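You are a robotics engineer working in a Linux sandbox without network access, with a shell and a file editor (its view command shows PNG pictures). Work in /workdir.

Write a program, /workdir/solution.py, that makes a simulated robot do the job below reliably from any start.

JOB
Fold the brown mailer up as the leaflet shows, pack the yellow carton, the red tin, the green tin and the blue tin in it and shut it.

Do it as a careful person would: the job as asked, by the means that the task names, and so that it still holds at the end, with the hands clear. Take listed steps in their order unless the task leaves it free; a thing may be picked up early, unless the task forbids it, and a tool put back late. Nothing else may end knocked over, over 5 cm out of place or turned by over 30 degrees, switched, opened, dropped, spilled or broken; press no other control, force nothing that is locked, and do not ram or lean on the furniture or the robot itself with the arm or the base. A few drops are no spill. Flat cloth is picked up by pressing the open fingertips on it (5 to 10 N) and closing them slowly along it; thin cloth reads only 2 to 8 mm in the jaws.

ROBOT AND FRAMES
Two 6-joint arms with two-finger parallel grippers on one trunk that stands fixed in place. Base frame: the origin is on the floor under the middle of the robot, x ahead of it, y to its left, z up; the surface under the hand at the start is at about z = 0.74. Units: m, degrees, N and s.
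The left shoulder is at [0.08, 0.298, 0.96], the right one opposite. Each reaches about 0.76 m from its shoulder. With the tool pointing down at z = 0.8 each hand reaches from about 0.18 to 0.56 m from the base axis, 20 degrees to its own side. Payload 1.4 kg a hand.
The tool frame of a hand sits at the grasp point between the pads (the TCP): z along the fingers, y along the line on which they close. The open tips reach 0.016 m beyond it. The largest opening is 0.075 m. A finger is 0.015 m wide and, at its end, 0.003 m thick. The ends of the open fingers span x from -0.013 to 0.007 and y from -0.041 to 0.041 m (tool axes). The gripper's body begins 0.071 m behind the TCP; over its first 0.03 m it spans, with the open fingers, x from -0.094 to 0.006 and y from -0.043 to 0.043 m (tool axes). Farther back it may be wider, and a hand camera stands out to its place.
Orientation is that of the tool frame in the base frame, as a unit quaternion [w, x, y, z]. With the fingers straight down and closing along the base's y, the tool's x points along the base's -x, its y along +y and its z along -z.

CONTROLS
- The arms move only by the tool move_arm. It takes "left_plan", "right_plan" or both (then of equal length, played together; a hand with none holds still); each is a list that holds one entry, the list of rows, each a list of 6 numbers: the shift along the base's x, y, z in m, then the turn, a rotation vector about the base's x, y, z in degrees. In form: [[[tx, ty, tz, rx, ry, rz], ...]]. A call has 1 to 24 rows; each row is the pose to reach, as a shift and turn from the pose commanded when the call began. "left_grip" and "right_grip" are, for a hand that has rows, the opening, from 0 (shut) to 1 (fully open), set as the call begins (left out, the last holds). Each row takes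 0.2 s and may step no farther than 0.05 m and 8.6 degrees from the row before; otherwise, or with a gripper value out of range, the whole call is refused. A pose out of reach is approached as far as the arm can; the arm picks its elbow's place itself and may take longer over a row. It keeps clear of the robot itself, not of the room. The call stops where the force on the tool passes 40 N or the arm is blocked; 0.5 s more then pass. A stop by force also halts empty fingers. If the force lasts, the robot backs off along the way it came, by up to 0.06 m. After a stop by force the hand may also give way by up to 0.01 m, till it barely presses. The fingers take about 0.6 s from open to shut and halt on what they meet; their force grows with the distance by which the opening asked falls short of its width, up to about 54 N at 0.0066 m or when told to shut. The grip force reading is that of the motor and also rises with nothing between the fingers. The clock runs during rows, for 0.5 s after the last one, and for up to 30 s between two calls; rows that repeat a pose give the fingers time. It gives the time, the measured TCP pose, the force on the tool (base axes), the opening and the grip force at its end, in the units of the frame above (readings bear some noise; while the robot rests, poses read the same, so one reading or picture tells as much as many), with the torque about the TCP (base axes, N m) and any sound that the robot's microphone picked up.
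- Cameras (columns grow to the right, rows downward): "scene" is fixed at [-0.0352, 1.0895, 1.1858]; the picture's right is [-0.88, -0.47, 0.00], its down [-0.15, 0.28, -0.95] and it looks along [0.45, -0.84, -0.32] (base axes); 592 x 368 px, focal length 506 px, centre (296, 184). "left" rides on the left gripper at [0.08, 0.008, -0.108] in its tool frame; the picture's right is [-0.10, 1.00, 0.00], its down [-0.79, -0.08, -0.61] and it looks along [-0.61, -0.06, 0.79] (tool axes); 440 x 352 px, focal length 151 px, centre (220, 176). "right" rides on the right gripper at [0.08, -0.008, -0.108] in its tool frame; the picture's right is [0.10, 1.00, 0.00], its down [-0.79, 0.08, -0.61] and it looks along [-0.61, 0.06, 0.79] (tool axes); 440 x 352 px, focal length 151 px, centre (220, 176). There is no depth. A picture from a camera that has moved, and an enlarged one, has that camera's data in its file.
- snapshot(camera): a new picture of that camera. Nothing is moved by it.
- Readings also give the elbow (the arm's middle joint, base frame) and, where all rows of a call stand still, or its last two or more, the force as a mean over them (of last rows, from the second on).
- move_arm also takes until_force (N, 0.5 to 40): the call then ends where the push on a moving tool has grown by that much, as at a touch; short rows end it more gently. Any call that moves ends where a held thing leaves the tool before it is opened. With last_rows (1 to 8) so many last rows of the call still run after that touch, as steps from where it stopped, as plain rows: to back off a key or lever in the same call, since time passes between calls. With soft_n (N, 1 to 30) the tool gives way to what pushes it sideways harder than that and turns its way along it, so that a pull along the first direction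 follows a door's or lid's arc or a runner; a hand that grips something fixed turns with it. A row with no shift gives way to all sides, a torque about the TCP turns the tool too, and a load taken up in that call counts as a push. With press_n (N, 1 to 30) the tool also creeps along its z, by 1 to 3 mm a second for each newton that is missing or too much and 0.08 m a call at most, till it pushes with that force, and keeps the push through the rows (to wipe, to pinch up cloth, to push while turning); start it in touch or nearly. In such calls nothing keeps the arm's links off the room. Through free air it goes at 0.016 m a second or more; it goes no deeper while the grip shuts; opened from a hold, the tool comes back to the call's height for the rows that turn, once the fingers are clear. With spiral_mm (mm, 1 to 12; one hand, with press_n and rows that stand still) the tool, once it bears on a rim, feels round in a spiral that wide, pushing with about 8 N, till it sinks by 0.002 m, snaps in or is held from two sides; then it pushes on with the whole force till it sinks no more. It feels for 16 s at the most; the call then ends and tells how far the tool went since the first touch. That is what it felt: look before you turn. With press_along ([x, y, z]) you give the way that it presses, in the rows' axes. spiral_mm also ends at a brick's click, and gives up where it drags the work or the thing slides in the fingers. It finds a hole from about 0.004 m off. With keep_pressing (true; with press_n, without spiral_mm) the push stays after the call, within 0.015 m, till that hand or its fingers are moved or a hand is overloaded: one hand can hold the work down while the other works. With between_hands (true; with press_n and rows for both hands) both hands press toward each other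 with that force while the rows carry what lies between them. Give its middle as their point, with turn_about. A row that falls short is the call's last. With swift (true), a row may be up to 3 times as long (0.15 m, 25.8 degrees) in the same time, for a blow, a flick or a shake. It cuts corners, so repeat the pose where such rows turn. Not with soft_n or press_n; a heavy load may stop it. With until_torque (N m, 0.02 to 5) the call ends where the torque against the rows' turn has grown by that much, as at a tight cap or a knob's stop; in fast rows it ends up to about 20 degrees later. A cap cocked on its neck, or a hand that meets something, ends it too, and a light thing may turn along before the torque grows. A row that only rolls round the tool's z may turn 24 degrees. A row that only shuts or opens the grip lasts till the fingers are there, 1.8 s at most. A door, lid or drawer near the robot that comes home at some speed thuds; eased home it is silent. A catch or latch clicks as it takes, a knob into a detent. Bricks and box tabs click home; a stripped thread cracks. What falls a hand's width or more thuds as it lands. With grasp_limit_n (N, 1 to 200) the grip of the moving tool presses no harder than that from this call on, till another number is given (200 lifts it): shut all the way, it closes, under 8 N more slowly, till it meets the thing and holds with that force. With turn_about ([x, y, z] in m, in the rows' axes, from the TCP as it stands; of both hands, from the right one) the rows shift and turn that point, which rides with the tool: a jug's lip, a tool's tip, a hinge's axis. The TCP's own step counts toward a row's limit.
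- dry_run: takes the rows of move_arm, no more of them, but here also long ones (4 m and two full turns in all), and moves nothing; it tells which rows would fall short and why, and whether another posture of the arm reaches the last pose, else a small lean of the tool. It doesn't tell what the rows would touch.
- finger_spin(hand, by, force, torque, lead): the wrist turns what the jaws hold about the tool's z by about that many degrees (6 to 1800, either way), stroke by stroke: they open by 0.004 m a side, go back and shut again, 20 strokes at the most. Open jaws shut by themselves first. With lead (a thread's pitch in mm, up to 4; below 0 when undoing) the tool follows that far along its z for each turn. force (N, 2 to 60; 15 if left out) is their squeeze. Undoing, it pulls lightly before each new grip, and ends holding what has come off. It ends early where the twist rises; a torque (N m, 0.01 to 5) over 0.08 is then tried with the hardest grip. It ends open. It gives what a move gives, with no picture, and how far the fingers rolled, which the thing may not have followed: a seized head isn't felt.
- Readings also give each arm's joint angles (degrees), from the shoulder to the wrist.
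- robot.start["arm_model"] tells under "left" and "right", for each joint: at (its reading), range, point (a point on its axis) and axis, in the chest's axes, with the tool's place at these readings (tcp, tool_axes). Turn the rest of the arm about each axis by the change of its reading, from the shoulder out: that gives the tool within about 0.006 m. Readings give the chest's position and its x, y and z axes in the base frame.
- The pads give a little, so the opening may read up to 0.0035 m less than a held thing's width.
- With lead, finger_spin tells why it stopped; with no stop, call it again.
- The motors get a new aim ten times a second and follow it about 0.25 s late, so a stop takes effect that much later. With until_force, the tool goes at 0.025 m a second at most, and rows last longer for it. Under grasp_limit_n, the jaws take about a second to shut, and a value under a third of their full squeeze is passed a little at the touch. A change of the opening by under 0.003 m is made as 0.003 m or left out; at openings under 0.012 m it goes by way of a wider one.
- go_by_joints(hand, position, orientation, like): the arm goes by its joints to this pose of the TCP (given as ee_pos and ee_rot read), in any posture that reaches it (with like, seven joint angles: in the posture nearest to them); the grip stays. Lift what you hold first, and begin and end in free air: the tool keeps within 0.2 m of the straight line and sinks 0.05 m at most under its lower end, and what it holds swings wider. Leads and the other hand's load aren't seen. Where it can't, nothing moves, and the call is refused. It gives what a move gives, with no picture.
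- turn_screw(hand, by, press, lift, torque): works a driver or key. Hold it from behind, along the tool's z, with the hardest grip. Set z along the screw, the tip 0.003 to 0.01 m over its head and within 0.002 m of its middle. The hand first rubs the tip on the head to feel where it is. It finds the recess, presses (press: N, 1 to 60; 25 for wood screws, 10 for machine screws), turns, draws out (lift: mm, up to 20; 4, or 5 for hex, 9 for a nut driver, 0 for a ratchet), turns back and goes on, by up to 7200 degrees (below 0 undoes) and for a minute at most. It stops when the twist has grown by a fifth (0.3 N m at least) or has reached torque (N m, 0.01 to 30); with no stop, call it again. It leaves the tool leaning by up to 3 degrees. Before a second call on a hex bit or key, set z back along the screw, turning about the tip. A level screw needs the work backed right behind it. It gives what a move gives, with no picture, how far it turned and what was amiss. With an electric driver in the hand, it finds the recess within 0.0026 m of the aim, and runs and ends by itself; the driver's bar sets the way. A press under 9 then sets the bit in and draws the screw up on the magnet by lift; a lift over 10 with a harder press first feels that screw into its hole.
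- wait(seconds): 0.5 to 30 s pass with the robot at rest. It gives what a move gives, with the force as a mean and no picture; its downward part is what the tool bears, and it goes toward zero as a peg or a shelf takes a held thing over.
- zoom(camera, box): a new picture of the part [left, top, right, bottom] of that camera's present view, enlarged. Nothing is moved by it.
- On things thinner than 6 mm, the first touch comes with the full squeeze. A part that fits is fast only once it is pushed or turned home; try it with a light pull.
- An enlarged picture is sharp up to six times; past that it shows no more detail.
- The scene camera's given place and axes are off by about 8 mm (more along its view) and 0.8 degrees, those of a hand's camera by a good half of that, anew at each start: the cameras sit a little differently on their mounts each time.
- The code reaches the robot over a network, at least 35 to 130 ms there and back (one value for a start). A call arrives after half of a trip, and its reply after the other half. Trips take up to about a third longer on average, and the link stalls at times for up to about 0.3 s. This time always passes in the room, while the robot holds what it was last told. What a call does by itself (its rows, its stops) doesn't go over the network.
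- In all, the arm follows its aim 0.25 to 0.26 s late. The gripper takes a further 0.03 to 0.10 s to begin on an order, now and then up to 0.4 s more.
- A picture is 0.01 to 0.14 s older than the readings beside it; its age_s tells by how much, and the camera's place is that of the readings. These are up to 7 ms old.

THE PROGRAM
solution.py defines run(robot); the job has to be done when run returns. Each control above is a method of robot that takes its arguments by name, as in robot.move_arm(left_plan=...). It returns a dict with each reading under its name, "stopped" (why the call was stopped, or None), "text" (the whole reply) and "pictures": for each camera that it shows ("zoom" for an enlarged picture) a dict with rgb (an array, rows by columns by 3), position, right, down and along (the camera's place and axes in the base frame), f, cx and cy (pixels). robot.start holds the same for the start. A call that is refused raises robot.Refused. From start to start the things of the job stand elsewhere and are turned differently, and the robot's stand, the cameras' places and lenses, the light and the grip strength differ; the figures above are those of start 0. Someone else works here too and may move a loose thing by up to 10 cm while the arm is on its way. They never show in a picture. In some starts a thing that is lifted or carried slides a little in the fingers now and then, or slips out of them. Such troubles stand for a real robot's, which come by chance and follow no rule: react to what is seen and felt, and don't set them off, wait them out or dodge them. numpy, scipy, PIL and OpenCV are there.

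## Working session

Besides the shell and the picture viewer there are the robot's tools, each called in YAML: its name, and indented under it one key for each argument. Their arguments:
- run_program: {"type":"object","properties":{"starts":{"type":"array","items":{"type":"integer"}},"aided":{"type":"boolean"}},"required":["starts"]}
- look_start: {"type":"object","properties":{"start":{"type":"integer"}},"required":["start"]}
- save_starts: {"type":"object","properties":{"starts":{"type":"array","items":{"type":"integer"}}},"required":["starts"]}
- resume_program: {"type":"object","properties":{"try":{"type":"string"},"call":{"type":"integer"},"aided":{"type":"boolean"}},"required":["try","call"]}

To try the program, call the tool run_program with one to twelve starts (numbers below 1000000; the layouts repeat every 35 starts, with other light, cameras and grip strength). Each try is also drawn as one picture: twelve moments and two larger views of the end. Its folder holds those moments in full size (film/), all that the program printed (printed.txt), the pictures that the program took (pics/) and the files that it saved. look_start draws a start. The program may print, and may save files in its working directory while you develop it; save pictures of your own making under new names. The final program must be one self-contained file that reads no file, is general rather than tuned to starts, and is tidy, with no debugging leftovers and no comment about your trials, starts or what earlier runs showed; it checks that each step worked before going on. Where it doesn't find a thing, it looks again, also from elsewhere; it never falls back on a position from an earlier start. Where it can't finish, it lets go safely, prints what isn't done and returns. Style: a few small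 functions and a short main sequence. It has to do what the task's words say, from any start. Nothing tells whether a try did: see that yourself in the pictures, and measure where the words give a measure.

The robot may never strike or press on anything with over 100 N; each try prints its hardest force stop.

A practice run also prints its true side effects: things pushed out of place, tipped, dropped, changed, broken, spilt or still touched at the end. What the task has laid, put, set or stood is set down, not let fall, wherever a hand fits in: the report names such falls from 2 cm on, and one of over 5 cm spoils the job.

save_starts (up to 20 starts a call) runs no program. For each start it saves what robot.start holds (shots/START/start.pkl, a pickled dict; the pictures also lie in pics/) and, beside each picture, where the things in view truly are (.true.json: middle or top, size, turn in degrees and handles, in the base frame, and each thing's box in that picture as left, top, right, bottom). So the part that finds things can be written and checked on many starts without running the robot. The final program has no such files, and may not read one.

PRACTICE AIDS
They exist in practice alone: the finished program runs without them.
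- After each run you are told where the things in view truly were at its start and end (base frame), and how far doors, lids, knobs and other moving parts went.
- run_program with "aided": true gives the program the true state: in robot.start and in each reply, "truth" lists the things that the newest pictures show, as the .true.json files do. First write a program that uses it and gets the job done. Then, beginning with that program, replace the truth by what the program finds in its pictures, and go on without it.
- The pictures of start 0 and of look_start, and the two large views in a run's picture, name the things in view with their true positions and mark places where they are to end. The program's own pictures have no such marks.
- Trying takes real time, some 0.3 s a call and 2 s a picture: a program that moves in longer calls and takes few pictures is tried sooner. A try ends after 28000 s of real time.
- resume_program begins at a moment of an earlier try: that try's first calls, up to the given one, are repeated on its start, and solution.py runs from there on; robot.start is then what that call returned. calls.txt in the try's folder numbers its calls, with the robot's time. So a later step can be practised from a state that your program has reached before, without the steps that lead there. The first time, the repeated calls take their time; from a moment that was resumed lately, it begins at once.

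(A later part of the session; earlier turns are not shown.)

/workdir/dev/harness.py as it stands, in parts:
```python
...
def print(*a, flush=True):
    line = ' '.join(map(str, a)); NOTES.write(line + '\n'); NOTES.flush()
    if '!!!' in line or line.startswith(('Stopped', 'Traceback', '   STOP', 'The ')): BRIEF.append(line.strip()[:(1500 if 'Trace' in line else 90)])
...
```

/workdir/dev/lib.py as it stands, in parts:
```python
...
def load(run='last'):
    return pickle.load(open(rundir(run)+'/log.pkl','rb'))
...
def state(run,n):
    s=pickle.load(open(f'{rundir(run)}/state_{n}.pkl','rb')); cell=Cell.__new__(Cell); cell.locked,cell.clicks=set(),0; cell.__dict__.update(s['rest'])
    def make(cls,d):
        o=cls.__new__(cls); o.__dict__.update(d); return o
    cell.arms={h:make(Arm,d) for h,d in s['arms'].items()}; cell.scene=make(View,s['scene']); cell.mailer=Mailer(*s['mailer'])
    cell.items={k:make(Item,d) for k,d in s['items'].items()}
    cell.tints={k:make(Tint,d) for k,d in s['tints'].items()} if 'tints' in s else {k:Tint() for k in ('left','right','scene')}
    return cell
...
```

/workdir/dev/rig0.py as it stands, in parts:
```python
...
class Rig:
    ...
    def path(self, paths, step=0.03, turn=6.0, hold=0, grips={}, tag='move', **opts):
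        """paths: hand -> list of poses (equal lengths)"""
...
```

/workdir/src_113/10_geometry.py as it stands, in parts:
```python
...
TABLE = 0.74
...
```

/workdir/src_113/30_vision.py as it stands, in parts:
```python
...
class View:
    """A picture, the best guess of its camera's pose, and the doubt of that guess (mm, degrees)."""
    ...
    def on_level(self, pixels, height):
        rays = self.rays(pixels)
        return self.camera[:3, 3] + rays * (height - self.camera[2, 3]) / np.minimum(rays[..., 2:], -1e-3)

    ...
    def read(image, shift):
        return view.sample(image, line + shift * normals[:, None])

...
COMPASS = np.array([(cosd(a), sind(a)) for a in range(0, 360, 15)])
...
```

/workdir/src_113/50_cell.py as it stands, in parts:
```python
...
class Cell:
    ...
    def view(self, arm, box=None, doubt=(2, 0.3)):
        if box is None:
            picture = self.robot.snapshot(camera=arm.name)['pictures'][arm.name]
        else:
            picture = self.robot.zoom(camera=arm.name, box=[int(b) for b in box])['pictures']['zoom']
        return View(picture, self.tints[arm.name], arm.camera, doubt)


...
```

```bash
cd /workdir; cat src/70_strokes.py src/85_closing.py dev/harness.py dev/res.py dev/lib.py; cat /tmp/w.sh
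```

```text
# ---------------------------------------------------------------- planning strokes

def touch(R, point, normal, tip=TIP):
    """Tool poses that lay the fingertips on a surface at this point; the normal points to the fingers' side."""
    return pose(point + (np.abs(normal @ R) @ TIP_HALF)[..., None] * normal - R @ tip, R)


def choices(*families):
    """Every mix of some families of values, with its cost; a family maps values to costs."""
    for mix in itertools.product(*[family.items() for family in families]):
        yield *[value for value, _ in mix], sum(cost for _, cost in mix)


def near(best, step, count, cost):
    """A family of values round the best one, which cost more with each step."""
    return {best + i * step: abs(i) * cost for i in range(-count, count + 1)}


class Stroke:
    """A way of one tool, with the shape that the mailer has at each of its poses."""

    def __init__(self, arm, tools, shapes, gaps, score):
        self.arm, self.tools, self.shapes, self.gaps, self.score = arm, tools, shapes, gaps, score
        self.place = shapes[0].place

    def balls(self):
        balls = [coarse(self.arm.balls(q, gap)) for q, gap in zip(self.arm.joints_for(self.tools), self.gaps)]
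        return [np.concatenate(part) for part in zip(*balls)]

    def follow(self, mailer):
        """Go along with a small shift of the mailer."""
        if not within(self.place, mailer.place, 0.01, 4):
            raise Failed('the mailer keeps moving')
        self.tools, self.place = mailer.place @ inv(self.place) @ self.tools, mailer.place


def rank(cell, arm, ways, shapes, gap=0, touched=(), ignored=(), beside=None, count=1, depth=0.03):
    """The best of these ways (pairs of cost and poses): within reach, with room all round, and cheap.

    The last `depth` of the fingers may meet the touched panels. beside holds balls to keep clear of.
    """
    if not ways:
        return []
    cost, tools = (np.array(column) for column in zip(*ways))
    joints, gap = arm.joints_for(tools), np.broadcast_to(gap, len(shapes))
    reach = joint_room(joints).min(1) - np.maximum(np.abs(np.diff(joints, axis=1)).max((1, 2), initial=0) - 90, 0)
    cost = cost + np.maximum(15 - reach, 0) * 0.5 + cell.random.uniform(0, cell.variety, len(cost))
    order, strokes = [i for i in np.argsort(cost, kind='stable') if reach[i] > 3], []
    others = [name for name in PANELS if name not in touched and name not in ignored]
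    for first in range(0, len(order), 40):
        keep = np.array(order[first:first + 40])
        if len(strokes) >= count and strokes[count - 1].score > 12 - cost[keep[0]]:
            break
        room = np.full(len(keep), 0.012)
        for step in np.argsort(np.arange(len(shapes)) % 3, kind='stable'):
            centres, radii = balls = arm.balls(joints[keep, step], gap[step])
            back = np.r_[np.tile(TIP[2] - FINGER[:, 2], 2), np.ones(len(radii) - 2 * len(FINGER))]
            gaps = [cell.fixed_gaps(balls), (centres[..., 2] - TABLE - radii)[:, back > 0.03].min(1) * 2,
                    (shapes[step].clearance(centres[:, back > depth], touched) - radii[back > depth]).min(1),
                    (shapes[step].clearance(centres, others) - radii).min(1)]
            if beside is not None:
                gaps.append((ball_gaps(coarse(balls), beside) - 0.014) / 2)
            room = np.min([room] + gaps, 0)
            keep, room = keep[room > 0], room[room > 0]
            if not len(keep):
                break
        strokes += [Stroke(arm, tools[i], shapes, gap, left * 1000 - cost[i]) for i, left in zip(keep, room)]
        strokes.sort(key=lambda stroke: -stroke.score)
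    return strokes[:count]


def chain(cell, arm, steps, shapes, **rules):
    """The best ways that take one of the poses of each step (pairs of cost and pose), with little change and room between them."""
    chains, totals, last = [[]], np.zeros(1), None
    for ways, shape in zip(steps, shapes):
        options = rank(cell, arm, [(cost, [tool]) for cost, tool in ways], [shape], count=len(ways), **rules)
        if not options:
            return []
        joints, scores = arm.joints_for(np.array([option.tools[0] for option in options])), [option.score for option in options]
        changes = np.zeros((len(joints), 1, 6)) if last is None else last - joints[:, None]
        table = totals + np.array(scores)[:, None] - np.abs(changes).max(-1) / 5 - 1000 * (np.abs(changes).max(-1) > 28)
        rows, best = np.arange(len(table))[:, None], np.argsort(-table, 1)[:, :3]
        centres, radii = arm.balls(joints[:, None] + changes[rows, best] / 2, 0)
        table = table[rows, best] - 1000 * (shape.clearance(centres[:, :, radii > 0.012]) < radii[radii > 0.012]).any(-1)
        chains = [chains[i] + [option] for i, option in zip(best[rows[:, 0], table.argmax(1)], options)]
        totals, last = table.max(1), joints
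    return [Stroke(arm, np.array([step.tools[0] for step in chains[i]]), shapes, chains[i][0].gaps.repeat(len(shapes)),
                   min(step.score for step in chains[i])) for i in np.argsort(-totals)[:3] if totals[i] > -500]


def flat_panels(shapes):
    return [name for name in PANELS if all(shape.frames[name][2, 2] > 0.995 for shape in shapes)]


def side_turn(arm, lean, pitch):
    """The hand leaning to its own side of the mailer, and pitched toward the robot, with the jaws across the side wall."""
    return rot(Y, -pitch) @ leaning(lean, arm.side * 90, 90 - 90 * arm.side)


def side_choices():
    return choices(near(0, 0.0125, 2, 1.5), {0: 0, 7: 1, 14: 2, 21: 3.5, 28: 5})


# ---------------------------------------------------------------- holding and sliding the mailer

def approach(cell, stroke, way=None):
    """Come to just short of a stroke's first pose, along the fingers or this way, and see that the mailer is still there."""
    arm, way = stroke.arm, -stroke.tools[0][:3, 2] if way is None else way
    stops = moved(stroke.tools[0], np.array([[0.012], [0.02], [0.03]]) * way)
    joints = arm.joints_for(stops)
    free = (joint_room(joints) > 0) & (cell.fixed_gaps(arm.balls(joints)) > 0)
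    cell.travel(arm, stops[free[1:].sum()], stroke.gaps[0])
    if not cell.other(arm).push.any() and not cell.look():
        raise Failed('the mailer is not where it was')
    stroke.follow(cell.mailer)
    cell.follow(arm, [moved(stroke.tools[0], 0.008 * way)], rest=1)
    cell.settle(arm)


def press_down(cell, arm, tool, force):
    """From just above, press the fingertips down at this pose. Returns how much higher they rest."""
    arm.push = -2 * Z
    cell.follow(arm, [moved(tool, -0.001 * Z)], pace=0.004, rest=1)
    arm.push = -7 * Z
    cell.follow(arm, [tool], rest=1)
    higher = arm.tip[2] - apply(tool, TIP)[2]
    for share in (0.6, 1):
        arm.push = -max(share * force, 7) * Z
        cell.follow(arm, [moved(tool, higher * Z)], rest=1)
    return higher


def let_go(cell, arm, way, gap=None):
    """Stop pushing, open to this gap, and draw the hand away."""
    arm.slacken()
    if gap is not None:
        cell.follow(arm, [arm.aim], grip=gap, rest=3, grasp_limit_n=200)
    cell.follow(arm, [arm.aim, moved(arm.aim, way)], pace=0.015)


def withdraw(cell, arm):
    let_go(cell, arm, -0.05 * arm.tool[:3, 2], min(arm.gap + 0.02, FULL_GAP) if arm.gap > 0.001 else None)


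class Press:
    """A hold with the open fingertips on the flat card, at some mix of these places; the first ones are the best."""

    def __init__(self, us, vs):
        self.spots = {(u, v): 100 * (abs(u - us[0]) + abs(v - vs[0])) for u in us for v in vs}

    def ways(self, cell, arm, shapes, beside):
        turns, flat = list(choices(near(0, 15, 12, 0), near(0, 12, 3, 1.5))), flat_panels(shapes)
        R, costs = np.array([rot(Z, spin) @ rot(Y, pitch) @ DOWN for spin, pitch, _ in turns]), np.array([cost for *_, cost in turns])
        place, back, holds = shapes[0].place, pose(-np.r_[np.zeros(len(shapes)), 0.04, 0.08][:, None] * Z), []
        for gap in (FULL_GAP, 0.045):
            ways = []
            for (u, v), extra in self.spots.items():
                tips = [u, v, 0] + np.array([1, -1])[:, None, None] * R[:, :, 1] * (gap / 2 + 0.002)
                borne = np.any([(PANELS[name].beyond(tips) < -0.005).all(0) for name in flat], 0) & cell.borne(apply(place, tips)).all(0)
                ways += [(cost + extra + 70 * (FULL_GAP - gap), place @ tool @ back)
                         for cost, tool in zip(costs[borne], touch(R[borne], np.array([u, v, CARD]), Z))]
            holds += rank(cell, arm, ways, shapes + shapes[:1] * 2, gap, flat, beside=beside, depth=0.02)
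        return holds

    def take(self, cell, hold):
        approach(cell, hold, Z)
        press_down(cell, hold.arm, hold.tools[0], 23)

    def leave(self, cell, arm):
        let_go(cell, arm, -0.08 * arm.tool[:3, 2])


class RidgePress(Press):
    """A hold with the shut fingertips on top of a finished side wall, which reaches in under a lid that leans forward."""

    def __init__(self):
        self.turns = list(choices(near(-0.03, 0.015, 1, 1), near(50, 10, 2, 1), near(105, 15, 2, 1), near(0, 45, 4, 0)))

    def ways(self, cell, arm, shapes, beside):
        ways = []
        for along, lean, toward, spin, cost in self.turns:
            tool = shapes[0].place @ touch(leaning(lean, arm.side * toward, spin), np.array([along, arm.side * 0.099, 0.068]), Z)
            ways.append((cost, [tool] * len(shapes) + [moved(tool, 0.03 * Z), tool @ pose(-0.08 * Z)]))
        walls = [f'{arm.name} {part}' for part in ('outer', 'top', 'inner', 'front ear', 'back ear')]
        return rank(cell, arm, ways, shapes + shapes[:1] * 2, touched=walls, beside=beside, depth=0.02)


class Pinch:
    """A hold with a finished side wall, or else the front wall, between the jaws."""

    def ways(self, cell, arm, shapes, beside=None):
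        grips = [(cost, side_turn(arm, 0, pitch), (along, arm.side * 0.0998, 0.014)) for along, pitch, cost in side_choices()]
        grips += [(cost + 5, rot(X, -arm.side * tilt) @ rot(Z, spin) @ DOWN, (-0.0645, arm.side * along, 0.028 + abs(tilt) / 5000))
                  for along, tilt, spin, cost in choices(near(0.035, 0.015, 2, 0.5), near(10, 10, 4, 0.5), {90: 0, -90: 0})]
        shapes = shapes[:1] + shapes + shapes[-1:]
        places = np.array([shape.frames['back'] for shape in shapes]) @ inv(Mailer(np.eye(4), {'back': 90}).frames['back'])
        places = moved(places, np.r_[0.061, [0] * (len(shapes) - 2), 0.061][:, None] * Z)
        return rank(cell, arm, [(cost, places @ touch(R, np.array(point), Z)) for cost, R, point in grips], shapes, 0.026,
                    ignored=[arm.name + ' back ear'], beside=beside)

    def take(self, cell, hold):
        approach(cell, hold, Z)
        arm, astride = hold.arm, hold.tools[1:2]
        cell.follow(arm, astride, rest=1)
        cell.settle(arm)
        cell.follow(arm, astride, grip=0, rest=4, grasp_limit_n=50)
        arm.push = -12 * Z
        cell.follow(arm, hold.tools[2:3], pace=0.003, rest=1)
        cell.mailer = cell.mailer.folded({'back': 90})
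        cell.look()

    def leave(self, cell, arm):
        let_go(cell, arm, 0.075 * Z, 0.03)


class EarPress:
    """A hold with an open fingertip on top of each ear of a side: closing them draws both end walls upright."""

    def ways(self, cell, arm, shapes, beside=None):
        mailer, ears = shapes[0], [f'{arm.name} {end} ear' for end in ('front', 'back')]
        tops = apply(inv(mailer.place), [mailer.point(name, sign * 0.029, 0.034) for name, sign in zip(ears, (-1, 1))])
        spot, rises = [tops[:, 0].mean() / 2, tops[:, 1].mean(), tops[:, 2].max()], np.r_[np.zeros(len(shapes)), 0.04][:, None] * Z
        ways = [(cost, moved(mailer.place @ touch(rot(Z, spin) @ rot(Y, pitch) @ rot(X, roll) @ DOWN, np.array(spot), Z), rises))
                for spin, pitch, roll, cost in choices({90: 0, -90: 0}, near(0, 7, 3, 1.5), near(0, 3, 1, 3))]
        return rank(cell, arm, ways, shapes + shapes[:1], FULL_GAP, ears, beside=beside, depth=0.02)

    def take(self, cell, hold):
        approach(cell, hold, Z)
        arm = hold.arm
        press_down(cell, arm, hold.tools[0], 12)
        for gap, force in ((0.058, 16), (0.042, 20)):
            arm.push = -force * Z
            cell.follow(arm, [moved(arm.aim, -0.002 * Z)], grip=gap, rest=5, grasp_limit_n=8)

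    def leave(self, cell, arm):
        let_go(cell, arm, 0.04 * Z)
        cell.follow(arm, [arm.aim], grip=FULL_GAP, grasp_limit_n=200)


def drag_ways(cell, shapes):
    """A way for each hand to draw the blank through these shapes with its fingertips on a side panel."""
    strokes = []
    for arm in cell.arms.values():
        ways = [(cost, [shape.place @ touch(leaning(lean, toward, spin), np.array([u, v * arm.side, CARD]), Z) for shape in shapes])
                for u, v, lean, toward, spin, cost in choices(near(0, 0.04, 1, 2), near(0.135, 0.06, 1, 2), {0: 0, 15: 3},
                                                              near(0, 90, 2, 0), near(0, 30, 5, 0))]
        ways = [(cost, tools) for cost, tools in ways if cell.borne(np.array(tools)[:, :3, 3]).all()]
        strokes += rank(cell, arm, ways, shapes, touched=flat_panels(shapes), beside=strokes[0].balls() if strokes else None, depth=0.02)
    return strokes * (len(strokes) == 2)


def drag(cell, strokes):
    cell.park(strokes[1].arm)
    for stroke in strokes:
        cell.travel(stroke.arm, moved(stroke.tools[0], 0.03 * Z), 0)
    for stroke in strokes:
        approach(cell, stroke, Z)
        stroke.tools = moved(stroke.tools, press_down(cell, stroke.arm, stroke.tools[0], 9) * Z)
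    for stroke in strokes:
        way = unit(apply(stroke.tools[-1], TIP) - apply(stroke.tools[-3], TIP))
        stroke.arm.push, stroke.tools[-1] = -9 * Z + 3 * way, moved(stroke.tools[-1], 0.004 * way)
    for steps in ([1, 2], [3, 4], [5, 6], [6]):
        cell.follow_both({stroke.arm: stroke.tools[steps] for stroke in strokes})
        for stroke in strokes:
            cell.make_up(stroke.arm, [1, 1, 0, 1, 1, 1])
    for arm in cell.arms.values():
        arm.slacken()
    cell.follow_both({arm: [arm.aim, moved(arm.aim, 0.05 * Z)] for arm in cell.arms.values()}, pace=0.015)


def pull_ways(cell, shapes):
    """The best way for a hand to draw the box through these shapes by a wall."""
    return sorted([way for arm in cell.arms.values() for way in Pinch().ways(cell, arm, shapes[:1] + shapes)], key=lambda way: way.score)[-1:]


def pull(cell, strokes):
    hold, = strokes
    cell.park(cell.other(hold.arm))
    Pinch().take(cell, hold)
    hold.arm.push = -3 * Z
    cell.follow(hold.arm, hold.tools[3:-1], rest=1)
    Pinch().leave(cell, hold.arm)


# ---------------------------------------------------------------- shutting

def astride(R, point, toward, gap):
    """The pose with the tip of one pad at a point, and the other pad a gap away on this side of it."""
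    return pose(point - R @ (TIP - np.sign(R[:, 1] @ toward) * gap / 2 * Y), R)
< truncated lines 292-350 >
....045), near(0.05, 0.012, 1, 1), near(60, 6, 4, 0.5), 0.075)


def shut_ways(cell, arm):
    """Ways to take lid and tuck between the jaws, to squeeze the tuck in, and to bring the lid down with the rear finger."""
    steps = [(20, 108), (40, 108), (60, 108), (71, 106), (73, 100), (77, 97), (84, 93), (89, 90)]
    shapes, on_tuck, chords = wedge(cell.mailer, steps, 0.04)
    loose = [gap * cell.mailer.way('base', [cosd(slope), 0, sind(slope)]) for gap, slope in ((0.05, 16), (0.052, 0), (0.056, -6), (0.056, -8))]
    on_tuck[-4:], chords[-4:] = on_tuck[-4:] + chords[-4:] - loose, loose
    first = -3 if cell.mailer.angles['lid'] > 70 else 0
    return rank_wedge(cell, arm, shapes[first:], on_tuck[first:], chords[first:], near(0, 0.02, 2, 1), near(0, 12, 3, 1), 0.02)


def shut_lid(cell, stroke):
    approach(cell, stroke)
    arm, tools = stroke.arm, stroke.tools
    for tool, gap in zip(tools[1:], stroke.gaps[1:]):
        cell.shove(arm, [tool], 0.6, grip=gap, pace=0.005, rest=1)
    rear = np.sign(tools[-1][:3, 1] @ cell.mailer.way('base', X)) * Y
    arm.lead, arm.push, arm.push_at = arm.lead / 2, -10 * Z, TIP + arm.gap / 2 * rear
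    cell.follow(arm, tools[-1:], rest=2)
    cell.robot.wait(seconds=30)
    let_go(cell, arm, 0.06 * Z)


import pickle, time, traceback, os, sys
np.set_printoptions(precision=1, suppress=True, linewidth=200)
LOG = []
T0 = time.time()
say, NOTES, BRIEF = print, open('notes.txt', 'w'), []
def print(*a, flush=True):
    line = ' '.join(map(str, a)); NOTES.write(line + '\n'); NOTES.flush()
    if '!!!' in line or line.startswith(('Stopped', 'Traceback', '   STOP', 'The ')): BRIEF.append(line.strip()[:(1500 if 'Trace' in line else 90)])
TRUE_NAMES = {'front wall': 'front', 'back wall': 'back', 'lid': 'lid'}
for _s in SIDE:
    TRUE_NAMES.update({_s + ' front ear': _s + ' front ear', _s + ' back ear': _s + ' back ear', _s + ' lid wing': _s + ' wing',
                       _s + ' outer wall': _s + ' outer', _s + ' wall top': _s + ' top', _s + ' inner wall': _s + ' inner'})
def short(n): return ''.join(w[0] for w in n.split()).upper() if ' ' in n else n
def true_angles(truth):
    return {TRUE_NAMES.get(t['name'][13:], 'tuck'): t['now'] for t in truth or [] if 'now' in t}
def xyyaw(T): return np.array([T[0, 3] * 1000, T[1, 3] * 1000, angle(T[1, 0], T[0, 0])])
def fmt(a, least=1.5): return ' '.join(f'{short(k)}={v:.0f}' for k, v in a.items() if abs(v) > least)
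def true_place(truth):
    m = [t for t in truth or [] if t['name'] == 'brown mailer']
    return (np.array([m[0]['centre'][0] * 1000, m[0]['centre'][1] * 1000, (m[0]['yaw'] + 270) % 360 - 180, m[0]['centre'][2] * 1000, m[0]['tilt']])) if m else None
def callers(n=3, skip=2):
    f = sys._getframe(skip); names = []
    while f and len(names) < n:
        if f.f_code.co_name not in ('follow', 'follow_both', 'play', 'call') and not f.f_code.co_name.startswith(('<', '_')): names.append(f.f_code.co_name)
        f = f.f_back
    return '<'.join(names)
class Spy:
    def __init__(self, robot):
        self._r, self.start, self.Refused, self.n, self.cell, self.truth, self.waited = robot, robot.start, robot.Refused, 0, None, None, 0
    def __getattr__(self, name):
        def call(**kw):
            t = time.time(); r = getattr(self._r, name)(**kw); self.n += 1; self.waited += time.time() - t
            if r.get('pictures'): self.truth = r.get('truth')
            c = self.cell
            for line in r['text'].split('\n'):
                if any(w in line for w in ('click', 'thud', 'crack', 'sound', 'heard')): print('   SOUND', self.n, line, callers())
                if 'out of reach' in line and not r['stopped']: print('   REACH', self.n, line[:170], callers())
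            if r['stopped']: print('   STOP', self.n, r['stopped'][:130], callers())
            e = dict(n=self.n, name=name, kw=kw, r={k: v for k, v in r.items() if k not in ('pictures', 'text')})
            if c is not None and r.get('pictures') and c.mailer is not None and c.scene is not None:
                e['pic'] = [{k: v for k, v in p.items() if k != 'rgb'} for p in r['pictures'].values()][0]
                e['cams'] = {h: a.camera for h, a in c.arms.items()} | {'scene': c.scene.camera}
                e['mailer'] = (c.mailer.place, dict(c.mailer.angles)); e['q'] = {h: a.q for h, a in c.arms.items()}
            LOG.append(e)
            return r
        return call
def state_of(cell):
    scene = {k: v for k, v in cell.scene.__dict__.items() if k not in ('rgb', 'warmth', 'tone')}; scene['card'] = scene['card'].astype(np.int8)
    return dict(arms={h: dict(a.__dict__) for h, a in cell.arms.items()}, n=cell.robot.n, mailer=(cell.mailer.place, cell.mailer.angles),
                scene=scene, tints={k: dict(v.__dict__) for k, v in cell.tints.items()}, items={k: dict(v.__dict__) for k, v in cell.items.items()},
                rest={k: v for k, v in cell.__dict__.items() if k not in ('robot', 'arms', 'scene', 'mailer', 'items', 'tints')})
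def mark(cell, name):
    pickle.dump(state_of(cell), open(f'state_{cell.robot.n}.pkl', 'wb')); print(f'== {cell.robot.n} {name}  (real {time.time() - T0:.0f}, waited {cell.robot.waited:.0f})', flush=True)
def restore(spy, path):
    s = pickle.load(open(path, 'rb')); cell = Cell.__new__(Cell); cell.locked, cell.clicks = set(), 0; cell.__dict__.update(s['rest']); cell.robot = spy; spy.n = s['n']
    def make(cls, d):
        o = cls.__new__(cls); o.__dict__.update(d); return o
    cell.arms = {h: make(Arm, d) for h, d in s['arms'].items()}; cell.scene = make(View, s['scene']); cell.mailer = Mailer(*s['mailer'])
    cell.tints = {k: make(Tint, d) for k, d in s['tints'].items()} if 'tints' in s else {k: Tint() for k in ('left', 'right', 'scene')}
    cell.items = {k: make(Item, d) for k, d in s['items'].items()}; spy.cell = cell
    return cell
def recent_truth(k=3):
    t = {}
    for e in LOG[-k:]:
        if 'pic' in e: t.update({x['name']: x for x in e['r'].get('truth') or []})
    return list(t.values())
def peek(cell, tag, p=None, width=0.42):
    s = cell.scene; p = cell.mailer.place[:3, 3] + [0, 0, 0.05] if p is None else p
    u, v = s.project(p); w = s.f * width / apply(inv(s.camera), p)[2] / 2; h = w * 368 / 592
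    u = np.clip(u, w, 592 - w); v = np.clip(v, h, 368 - h)
    cell.robot.zoom(camera='scene', box=[int(u - w), int(v - h), int(u + w), int(v + h)]); t = cell.robot.truth
    print(f'   [{cell.robot.n}] {tag}: {true_place(t)} {fmt(true_angles(t))}')
def wrap(owner, name):
    def deco(f):
        old = getattr(owner, name) if owner else globals()[name]
        def _new(*a, **k): return f(old, *a, **k)
        setattr(owner, name, _new) if owner else globals().__setitem__(name, _new)
    return deco
@wrap(Cell, 'play')
def _(old, self, postures, grip=None, **o):
    try:
        return old(self, postures, grip, **o)
    finally:
        with open('trace.txt', 'a') as t:
            for a in postures:
                tip = apply(inv(self.mailer.place), a.tip) * 1000
                t.write(f'{self.robot.n} {a.name[0]} n{len(postures[a])} tip{tip} miss{offset(a.aim, a.tool)[:3] * 1000} F{a.force} gap {a.gap * 1000:.1f} lead{a.lead} {callers()}\n')
@wrap(Arm, 'read')
def _(old, self, reply):
    old(self, reply); self.force = np.array(reply[self.name + '_wrist_force'])
@wrap(Cell, '__init__')
def _(old, self, robot):
    old(self, robot); robot.cell = self
SHARE = [0]
@wrap(None, 'table_share')
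def _(old, views, m):
    SHARE[0] = old(views, m)
    if SHARE[0] > 0.06: print(f'   poor fit {SHARE[0]:.3f}', xyyaw(m.place), fmt(m.angles))
    return SHARE[0]
@wrap(Cell, 'look')
def _(old, self, changes=()):
    was = {k: i.place for k, i in self.items.items()}
    v = old(self, changes)
    for k, i in self.items.items():
        if i.place is not was[k]: print('   item seen elsewhere', k, xyyaw(was[k]), xyyaw(i.place))
    pass; M = self.mailer; t = recent_truth(); ta = true_angles(t); tp = true_place(t)
    ang = ' '.join(f'{short(k)}={a:.0f}' + (f'({ta[k]:.0f})' if k in ta else '') for k, a in M.angles.items()
                   if (k in (changes or {}) or k in ta and abs(a - ta[k]) > 3.5 or not ta and changes and k in self.loose))
    print(f'   [{self.robot.n}] {callers(2)} {xyyaw(M.place)} err {None if tp is None else xyyaw(M.place) - tp[:3]} n{getattr(M, "agree", 0)} s{SHARE[0]:.3f} {ang}')
    return v
@wrap(Fold, 'do')
def _(old, self, cell, s, h):
    mark(cell, f'{self.what} {s.arm.name} {s.score:.0f}' + (f'/{h.score:.0f}' if h else ''))
    ok = old(self, cell, s, h)
    if not ok or isinstance(self, Latch) and cell.clicks < 2: print('   !!! NOT DONE', self.what, cell.robot.n)
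    return ok
@wrap(None, 'withdraw')
def _(old, cell, arm):
    print('   !!! withdraw', arm.name, repr(sys.exc_info()[1])); return old(cell, arm)
@wrap(None, 'bring')
def _(old, cell, goal):
    mark(cell, f'bring {xyyaw(goal)}'); return old(cell, goal)
@wrap(None, 'rehearse')
def _(old, cell, folds, place):
    n = old(cell, folds, place)
    if n < len(folds): print('   rehearsal', xyyaw(place), 'fails at', folds[n].what)
    return n
@wrap(None, 'move_item')
def _(old, cell, name, targets, arrived):
    mark(cell, f'move {name} {xyyaw(cell.items[name].place)} -> {xyyaw(targets[0][1]) if targets else None}'); return old(cell, name, targets, arrived)
@wrap(None, 'back_off')
def _(old, cell):
    print('   !!! back_off', cell.robot.n, repr(sys.exc_info()[1])); return old(cell)
@wrap(None, 'not_packed')
def _(old, cell):
    m = old(cell); print('   !!! not packed' if m else '   all packed', m); return m
@wrap(None, 'plan_move')
def _(old, cell, name, targets):
    take, put = old(cell, name, targets); print(*((f'   plan {take.arm.name} {take.score:.0f} {put.score:.0f}', take.tools[0][:3, 2], put.tools[0][:3, 2]) if take else ['   !!! no plan'])); return take, put
@wrap(None, 'locate')
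def _(old, cell, names, first=None):
    n = cell.robot.n; old(cell, names, first); t = {x['name']: x for x in recent_truth(cell.robot.n - n)}
    print(f'   [{cell.robot.n}] located', *[f'{k} {xyyaw(cell.items[k].place)}' + (f' err {(cell.items[k].place[:2, 3] - t[k]["centre"][:2]) * 1000} z {t[k]["centre"][2]:.3f} tilt {t[k].get("tilt")}' if k in t else '') for k in names])
@wrap(None, 'lower')
def _(old, cell, arm, tool):
    ok = old(cell, arm, tool)
    if not ok: print('   !!! lower failed', cell.robot.n, offset(arm.tool, tool)[:3] * 1000)
    return ok
@wrap(None, 'learn_arms')
def _(old, cell):
    ok = old(cell); print('   learnt', len(ok), cell.robot.n, xyyaw(cell.mailer.place), *[f'\n     {a.errors} {(a.eye - a.mount)[:3, 3] * 1000}' for a in cell.arms.values()]); return ok
@wrap(None, 'eye_by_fingertips')
def _(old, cell, arm):
    e = old(cell, arm); print('   eye', arm.name, cell.robot.n, None if e is None else (e - arm.mount[:3, 3]) * 1000); return e
@wrap(None, 'calibrate')
def _(old, cell):
    old(cell); mark(cell, f'calibrated leaflet {xyyaw(cell.leaflet)} table {np.array(cell.table) * 1000}')
main = run
def run(robot):
    spy = Spy(robot)
    try:
        experiment(spy)
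    except Exception:
        print(traceback.format_exc(limit=-6))
    finally:
        print(f'== end {spy.n} real {time.time() - T0:.0f} waited {spy.waited:.0f} cpu {time.process_time():.0f}')
        say(*BRIEF[-8:], f'end {spy.n} real {time.time() - T0:.0f} cpu {time.process_time():.0f}', sep='\n')
        pickle.dump(LOG, open('log.pkl', 'wb'))
def resume(spy):
    import glob
    for p in sorted(glob.glob('/workdir/dev/points/*.pkl')):
        key, path = pickle.load(open(p, 'rb')); pic = list(spy.start['pictures'].values())[0]
        if np.allclose(key, [*pic['position'], pic['f'], pic['cx'], pic['cy']], atol=1e-4):
            cell = restore(spy, path); print('== resumed', path); return cell
    raise Exception('no point')
def tail(n=3):
    NOTES.flush(); BRIEF.clear()
def step(what): return [f for f in END_WALLS + SIDE_WALLS + FLAPS + LID if f.what == what][0]
def once(cell, fold):
    plan = fold.plan(cell)
    if plan is None: print('   !!! no plan', fold.what); return False
    return fold.do(cell, *plan[1:])
import glob,pickle,json,sys,os
for f in sorted(glob.glob('/workdir/src/*.py')): exec(open(f).read())
from PIL import Image
np.set_printoptions(precision=2,suppress=True,linewidth=200)
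def rundir(run):
    return sorted(glob.glob('/workdir/runs/*'))[-1] if run=='last' else sorted(glob.glob('/workdir/runs/'+run+'*'))[0]
def load(run='last'):
    return pickle.load(open(rundir(run)+'/log.pkl','rb'))
def shot(s):
    d=pickle.load(open(f'/workdir/shots/{s}/start.pkl','rb')); T={}
    for c in ('scene','left','right'):
        for t in json.load(open(f'/workdir/shots/{s}/pics/000_{c}.true.json'))['things']: T[t['name']]=t
    return d,T
def xyyaw(T): return np.array([T[0,3]*1000,T[1,3]*1000,angle(T[1,0],T[0,0])])
def why_not(cell, arm, ways, shapes, gap=0, touched=(), ignored=(), beside=None, count=1, depth=0.03, top=6):
    cost, tools = (np.array(column) for column in zip(*ways)); joints = arm.joints_for(tools); reach = joint_room(joints).min(1)
    keep=np.nonzero(reach>3)[0][:1500]; print(len(ways),'ways',len(keep),'in reach; best reach',reach.max())
    if not len(keep):
        i=reach.argmax(); print(joints[i]); return []
    cats={}
    for step,shape in enumerate(shapes):
        centres, radii = balls = arm.balls(joints[keep, step], np.broadcast_to(gap,len(shapes))[step])
        back = np.r_[np.tile(TIP[2] - FINGER[:, 2], 2), np.ones(len(radii) - 2 * len(FINGER))]
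        g={'fixed':cell.fixed_gaps(balls),'table':(centres[..., 2] - TABLE - radii)[:, back > 0.03].min(1) * 2}
        for n in PANELS:
            if n in ignored: continue
            m=back>depth if n in touched else back>-1
            g[n]=(shape.clearance(centres[:,m],[n])-radii[m]).min(1)
        if beside is not None: g['beside']=(ball_gaps(coarse(balls), beside) - 0.014) / 2
        for k,v in g.items(): cats[k,step]=v
    keys=list(cats); A=np.array([cats[k] for k in keys])*1000
    for j in np.argsort(-A.min(0))[:top]:
        o=np.argsort(A[:,j])[:4]; print(keep[j],'cost',cost[keep[j]],'reach %.0f'%reach[keep[j]],tools[keep[j],0,:3,2],tools[keep[j],0,:3,0],[(keys[i],round(A[i,j],1)) for i in o])
    return []
def state(run,n):
    s=pickle.load(open(f'{rundir(run)}/state_{n}.pkl','rb')); cell=Cell.__new__(Cell); cell.locked,cell.clicks=set(),0; cell.__dict__.update(s['rest'])
    def make(cls,d):
        o=cls.__new__(cls); o.__dict__.update(d); return o
    cell.arms={h:make(Arm,d) for h,d in s['arms'].items()}; cell.scene=make(View,s['scene']); cell.mailer=Mailer(*s['mailer'])
    cell.items={k:make(Item,d) for k,d in s['items'].items()}
    cell.tints={k:make(Tint,d) for k,d in s['tints'].items()} if 'tints' in s else {k:Tint() for k in ('left','right','scene')}
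    return cell
def fmt(a): return ' '.join(f'{k}={v:.0f}' for k,v in a.items() if abs(v)>1.5)
grep "want.*{\|inspect<do\|!!!\|== .* [a-z]* the" /workdir/runs/$1*/notes.txt | cut -c1-170
```

```bash
cd /workdir; ls runs/113_start33/pics | awk -F_ '$1>=1020' | grep png | tr '\n' ' '; sed -n 1015,1085p runs/113_start33/calls.txt | cut -c1-130; cat /tmp/s.py; cat /tmp/t3.py; ls runs/114_start33 runs/114_start32
```

```text
1027_right.png 1028_zoom.png 1033_left.png 1034_zoom.png 1052_left.png 1053_zoom.png 1056_left.png 1057_zoom.png 1073_left.png 1074_right.png 1077_left.png 1080_right.png 1083_left.png 1084_zoom.png 1086_left.png 1087_zoom.png 1090_right.png 1093_left.png 1096_right.png 1099_left.png 1100_zoom.png 1102_left.png 1105_right.png 1106_left.png 1107_right.png 1110_left.png 1113_right.png 1116_left.png 1117_zoom.png 1120_left.png 1123_right.png 1126_left.png 1129_right.png 1132_left.png 1135_right.png 1136_zoom.png 1139_left.png 1140_zoom.png 1015 1864.3 s snapshot
1016 1867.6 s move_arm
1017 1870.4 s move_arm
1018 1870.6 s snapshot
1019 1870.7 s zoom
1020 1874.2 s move_arm
1021 1874.3 s snapshot
1022 1874.5 s zoom
1023 1877.6 s move_arm
1024 1879.5 s move_arm
1025 1879.6 s snapshot
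1026 1881.3 s move_arm
1027 1885.1 s move_arm
1028 1885.3 s snapshot
1029 1888.9 s move_arm
1030 1892.2 s move_arm
1031 1892.3 s snapshot
1032 1895.2 s move_arm
1033 1899.7 s move_arm
1034 1899.8 s snapshot
1035 1900.0 s zoom
1036 1903.3 s move_arm
1037 1903.5 s snapshot
1038 1906.0 s move_arm
1039 1911.0 s move_arm
1040 1911.1 s snapshot
1041 1911.3 s snapshot
1042 1911.5 s snapshot
1043 1916.3 s move_arm
1044 1919.6 s move_arm
1045 1919.7 s snapshot
1046 1922.8 s move_arm
1047 1925.2 s move_arm
1048 1925.4 s snapshot
1049 1927.7 s move_arm
1050 1931.1 s move_arm
1051 1931.2 s snapshot
1052 1931.4 s zoom
1053 1935.9 s move_arm
1054 1936.1 s snapshot
1055 1939.2 s move_arm
1056 1941.4 s move_arm
1057 1941.5 s snapshot
1058 1943.6 s move_arm
1059 1947.7 s move_arm
1060 1947.8 s snapshot
1061 1951.7 s move_arm
1062 1956.6 s move_arm
1063 1956.8 s snapshot
1064 1961.5 s move_arm
1065 1965.5 s move_arm
1066 1965.7 s snapshot
1067 1969.6 s move_arm
1068 1975.1 s move_arm
1069 1975.2 s snapshot
1070 1975.4 s zoom
1071 1980.8 s move_arm
1072 1983.6 s move_arm
1073 1983.7 s snapshot
1074 1983.9 s zoom
1075 1986.6 s move_arm
import sys,glob,os
from PIL import Image, ImageDraw
d,lo,hi=sys.argv[1],int(sys.argv[2]),int(sys.argv[3])
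kinds=sys.argv[4].split(',') if len(sys.argv)>4 else None
ps=[p for p in sorted(glob.glob(f'runs/{d}/pics/*.png'),key=lambda f:int(os.path.basename(f).split('_')[0])) if lo<=int(os.path.basename(p).split('_')[0])<=hi and (not kinds or any(k in os.path.basename(p) for k in kinds))]
n=6; W=Image.new('RGB',(n*300,((len(ps)+n-1)//n)*240),'white')
for i,p in enumerate(ps):
    im=Image.open(p).convert('RGB').resize((300,240),Image.LANCZOS); ImageDraw.Draw(im).text((3,3),os.path.basename(p),fill='red'); W.paste(im,(i%n*300,i//n*240))
W.save(sys.argv[5] if len(sys.argv)>5 else '/tmp/a.png'); print(len(ps))
exec(open('/workdir/dev/lib.py').read())
import time
cell=state('115_start32',81); M=cell.mailer
def d(p):
    if p is None: return '-'
    s=f'{p[1].arm.name[0]}{p[1].score:.0f}'
    if p[2]: T=inv(p[2].place)@p[2].tools[1]; s+=f'/{p[2].score:.0f}'
    return s
for lid,tuck,lw in ((14,70,0),(20,65,0),(30,60,0),(30,85,0),(20,85,93),(18,0,0)):
    out=[]
    for pl in [(0.36,-0.07,0),(0.38,-0.07,-4),(0.40,-0.07,-4),(0.42,-0.07,-4),(0.45,-0.07,-4),(0.34,-0.07,0),(0.36,-0.03,0),(0.36,-0.11,0)]:
        cell.mailer=M.at(on_table(*pl)).folded({'lid':lid,'tuck':tuck,'left wing':lw}); t=time.time()
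        out.append(d(FLAPS[0].plan(cell)))
    print(lid,tuck,lw,out,'%.1f'%(time.time()-t))
runs/114_start32:
calls.txt
film
film.png
log.pkl
notes.txt
pics
printed.txt
solution.py
state_59.pkl
state_73.pkl
trace.txt

runs/114_start33:
calls.txt
film
film.png
log.pkl
notes.txt
pics
printed.txt
solution.py
state_57.pkl
state_68.pkl
trace.txt
```

```bash
cd /workdir; python3 /tmp/s.py 113_start33 1052 1140 left,right,zoom /tmp/a.png; ls runs/113_start33 runs/113_start33/pics | head -30; head -5 runs/113_start33/calls.txt; wc -l runs/113_start33/calls.txt; cat runs/113_start33/printed.txt
```

```text
34
runs/113_start33:
calls.txt
film
film.png
pics
printed.txt
solution.py

runs/113_start33/pics:
000_left.json
000_left.png
000_right.json
000_right.png
000_scene.json
000_scene.png
005_scene.json
005_scene.png
007_left.json
007_left.png
010_left.json
010_left.png
012_left.json
012_left.png
015_left.json
015_left.png
017_left.json
017_left.png
020_left.json
020_left.png
022_left.json
1 4.5 s move_arm
2 10.0 s move_arm
3 11.1 s move_arm
4 11.2 s snapshot
5 13.6 s move_arm
1075 runs/113_start33/calls.txt
Stopped, as the green tin is nowhere to be seen. Not done: packing it, shutting it.
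```

View /tmp/a.png

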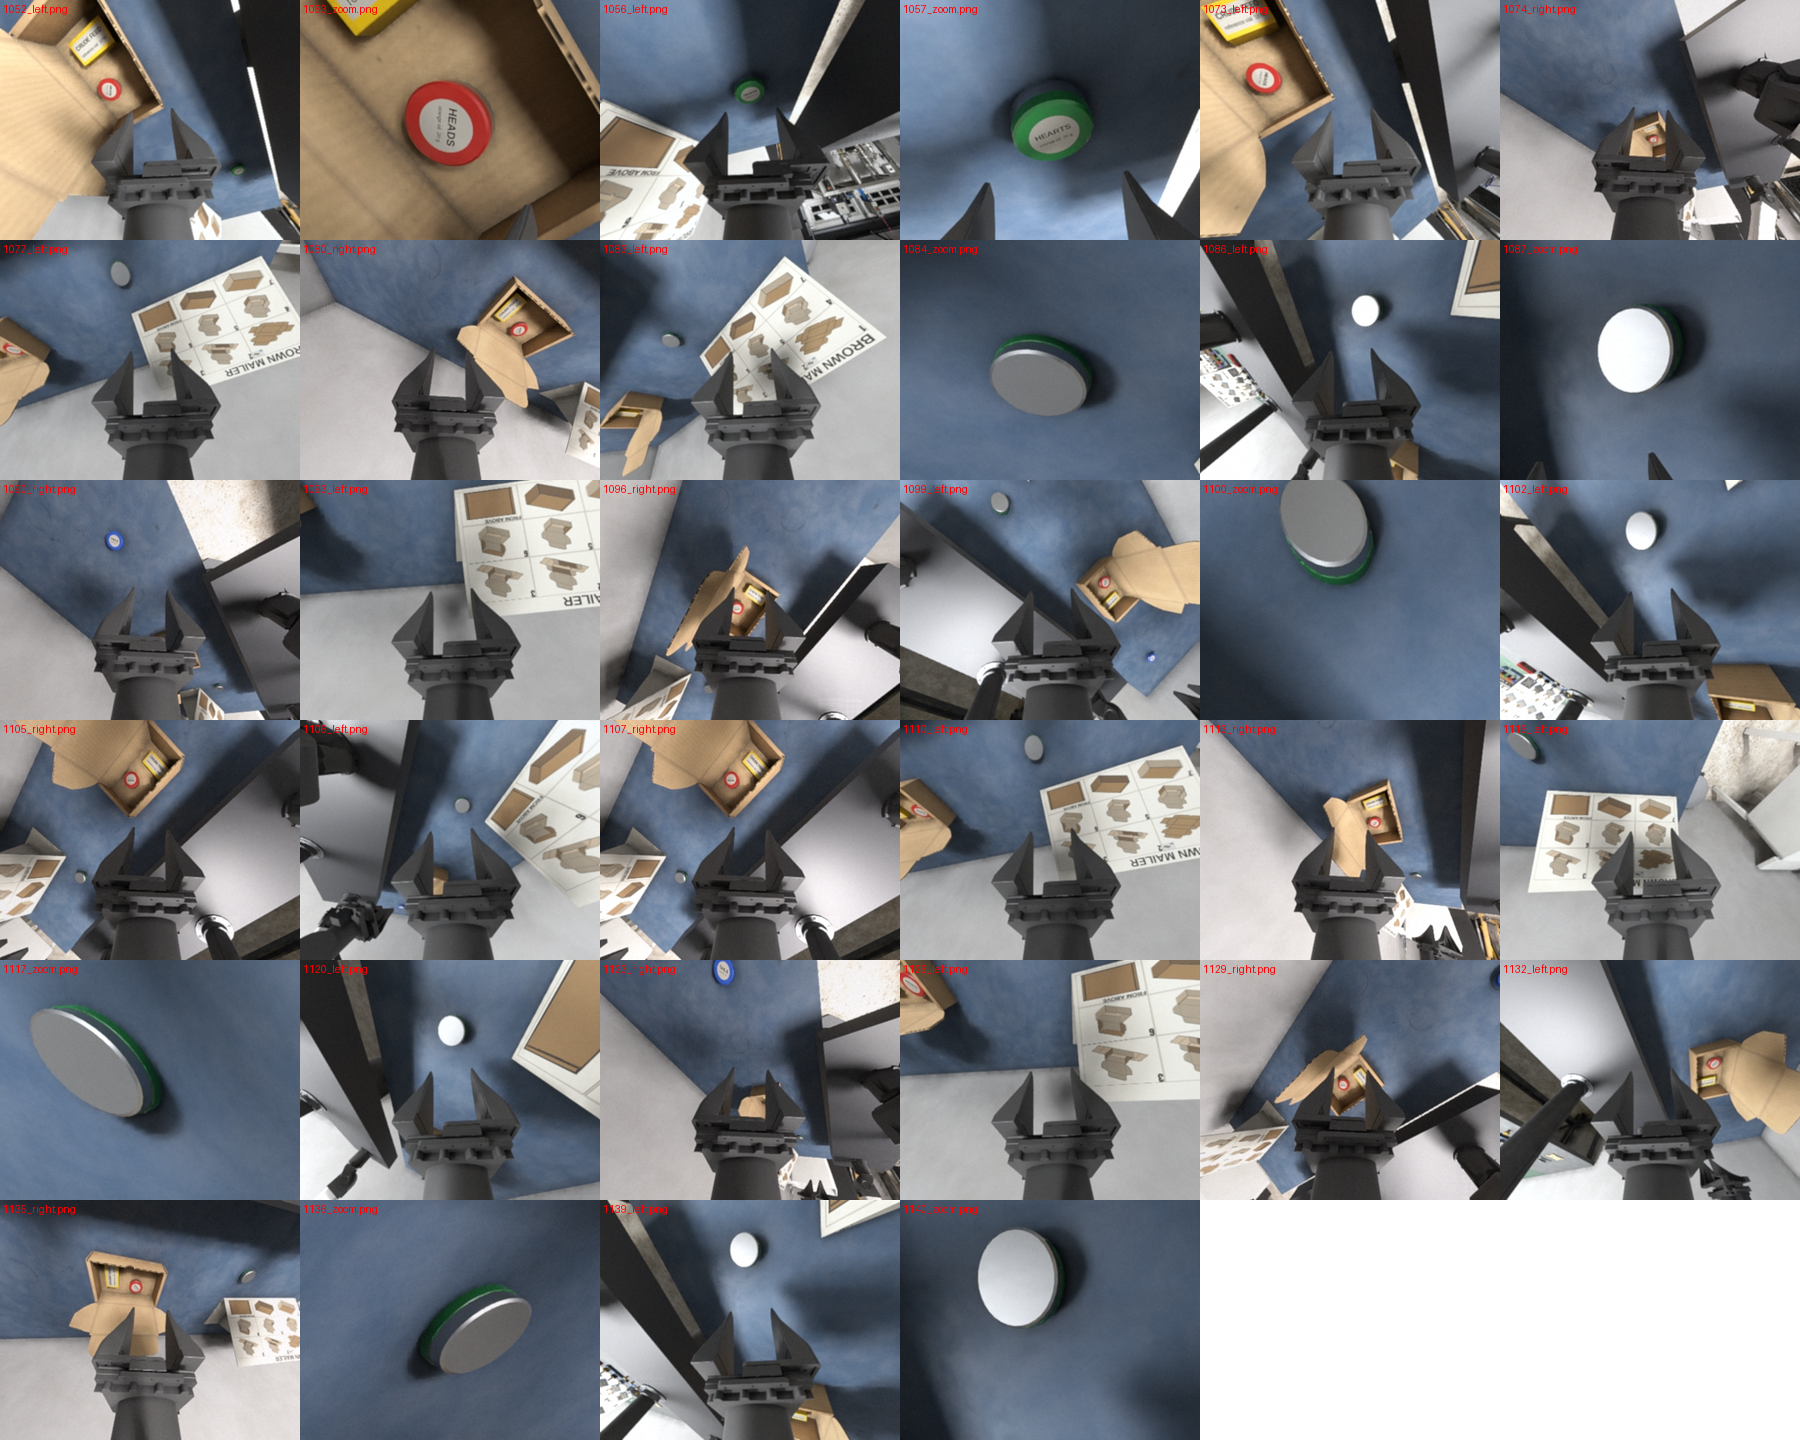

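```bash
cd /workdir; cat > /tmp/t5.py <<'E'
exec(open('/workdir/dev/lib.py').read())
import time
def find_upturned(view, name):
    mask = (np.abs(view.warmth) < 0.11) & (view.rgb.min(2) > 70)
    _, labels, stats, _ = cv2.connectedComponentsWithStats(mask.astype(np.uint8))
    fits = [(np.inf, None)]
    for label in 1 + np.flatnonzero(stats[1:, cv2.CC_STAT_AREA] >= 60):
        points = view.on_level(np.argwhere(labels == label)[:, ::-1], TABLE + 0.02)[:, :2]
        extent = (points @ COMPASS.T).max(0)
        middle = 2 * extent @ COMPASS / len(COMPASS)
        r=extent - COMPASS @ middle
        fits.append((np.abs(r - 0.023).mean(), middle, r.mean(), np.linalg.norm(points-middle,axis=1).mean(), np.median(view.warmth[labels==label]), len(points)))
    return min(fits, key=lambda fit: fit[0])
def pic(p):
    d=json.load(open(p[:-4]+'.json')); d['rgb']=np.array(Image.open(p).convert('RGB')); return d
cell=state('114_start33',68)
print(json.load(open('runs/113_start33/pics/1084_zoom.json')))
for p in sorted(glob.glob('runs/113_start33/pics/1[01]??_*.png')):
    n=int(os.path.basename(p).split('_')[0])
    if n<1050: continue
    d=pic(p); v=View(d,cell.tints['right' if 'right' in p else 'left']); t=time.time()
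    f=find_upturned(v,'green tin'); print(os.path.basename(p),'%.1f'%(f[0]*1000),f[1],*[round(float(x),4) for x in f[2:]],'%.2f'%(time.time()-t))
E
python3 /tmp/t5.py
```

```text
{'position': [0.2832, 0.5451, 1.0981], 'right': [0.5883, 0.7346, 0.3378], 'down': [0.3984, -0.6269, 0.6696], 'along': [0.7037, -0.2595, -0.6615], 'f': 806.3, 'cx': 822.7, 'cy': 357.3, 'age_s': 0.026}
1052_left.png 6.5 [ 0.38 -0.23] 0.0275 0.0178 0.0572 1208.0 0.02
1053_zoom.png 7.3 [ 0.41 -0.15] 0.0157 0.0105 0.0617 4415.0 0.01
1056_left.png 7.8 [0.24 0.32] 0.0152 0.0103 0.0611 436.0 0.02
1057_zoom.png 7.4 [0.24 0.32] 0.0156 0.0105 0.0641 3309.0 0.01
1073_left.png 6.2 [ 0.37 -0.23] 0.0273 0.0175 0.0558 2409.0 0.02
1074_right.png 7.4 [ 0.28 -0.23] 0.0253 0.0188 -0.0415 67.0 0.02
1077_left.png 1.8 [0.35 0.3 ] 0.0248 0.0167 0.0017 874.0 0.02
1080_right.png 4.1 [ 0.35 -0.21] 0.0214 0.0145 0.0637 331.0 0.02
1083_left.png 1.6 [0.34 0.31] 0.0244 0.0166 0.0011 438.0 0.03
1084_zoom.png 0.4 [0.34 0.31] 0.0231 0.0154 0.0039 10772.0 0.01
1086_left.png 4.9 [ 0.4  -0.02] 0.0208 0.0134 0.0123 141.0 0.02
1087_zoom.png 18.3 [0.32 0.27] 0.0413 0.0249 -0.025 22375.0 0.01
1090_right.png 9.4 [ 0.32 -0.62] 0.0136 0.0094 0.037 197.0 0.02
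1093_left.png 381064.1 [351.1   -4.15] 381.0871 337.3676 0.0211 92870.0 0.03
1096_right.png 4.9 [ 0.36 -0.22] 0.0231 0.0158 0.0546 231.0 0.02
1099_left.png 1.4 [0.32 0.25] 0.0243 0.0164 0.0137 686.0 0.02
1100_zoom.png 0.8 [0.32 0.25] 0.0224 0.0148 0.0157 13674.0 0.01
1102_left.png 4.2 [0.36 0.02] 0.019 0.0113 0.0187 141.0 0.02
1105_right.png 1.5 [0.3  0.23] 0.0238 0.0161 -0.0018 243.0 0.02
1106_left.png 2.6 [0.34 0.29] 0.0256 0.0173 -0.0004 425.0 0.02
1107_right.png 1.6 [0.3  0.23] 0.024 0.0163 -0.0019 248.0 0.02
1110_left.png 1.3 [0.35 0.3 ] 0.0243 0.0164 0.0022 890.0 0.02
1113_right.png 4.5 [ 0.35 -0.22] 0.0212 0.0146 0.0662 211.0 0.02
1116_left.png 1.0 [0.33 0.33] 0.0234 0.0157 0.0061 1111.0 0.03
1117_zoom.png 0.7 [0.33 0.33] 0.0226 0.015 0.0077 15956.0 0.01
1120_left.png 3.0 [0.15 0.24] 0.0212 0.0131 0.0857 347.0 0.02
1123_right.png 9.1 [ 0.32 -0.62] 0.0139 0.0095 0.0444 371.0 0.02
1126_left.png 10.5 [ 0.43 -0.14] 0.0125 0.0086 0.0671 203.0 0.02
1129_right.png 4.6 [ 0.36 -0.22] 0.0207 0.0138 0.0571 166.0 0.02
1132_left.png 5.0 [ 0.39 -0.27] 0.0217 0.0154 0.0723 89.0 0.02
1135_right.png 2.6 [0.29 0.26] 0.0255 0.0172 -0.0002 300.0 0.02
1136_zoom.png 0.5 [0.29 0.26] 0.0225 0.015 0.0344 9362.0 0.01
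1139_left.png 3.3 [ 0.37 -0.25] 0.0222 0.0148 0.0777 74.0 0.02
1140_zoom.png 15.3 [0.3 0.2] 0.0077 0.0047 -0.1058 453.0 0.01
```

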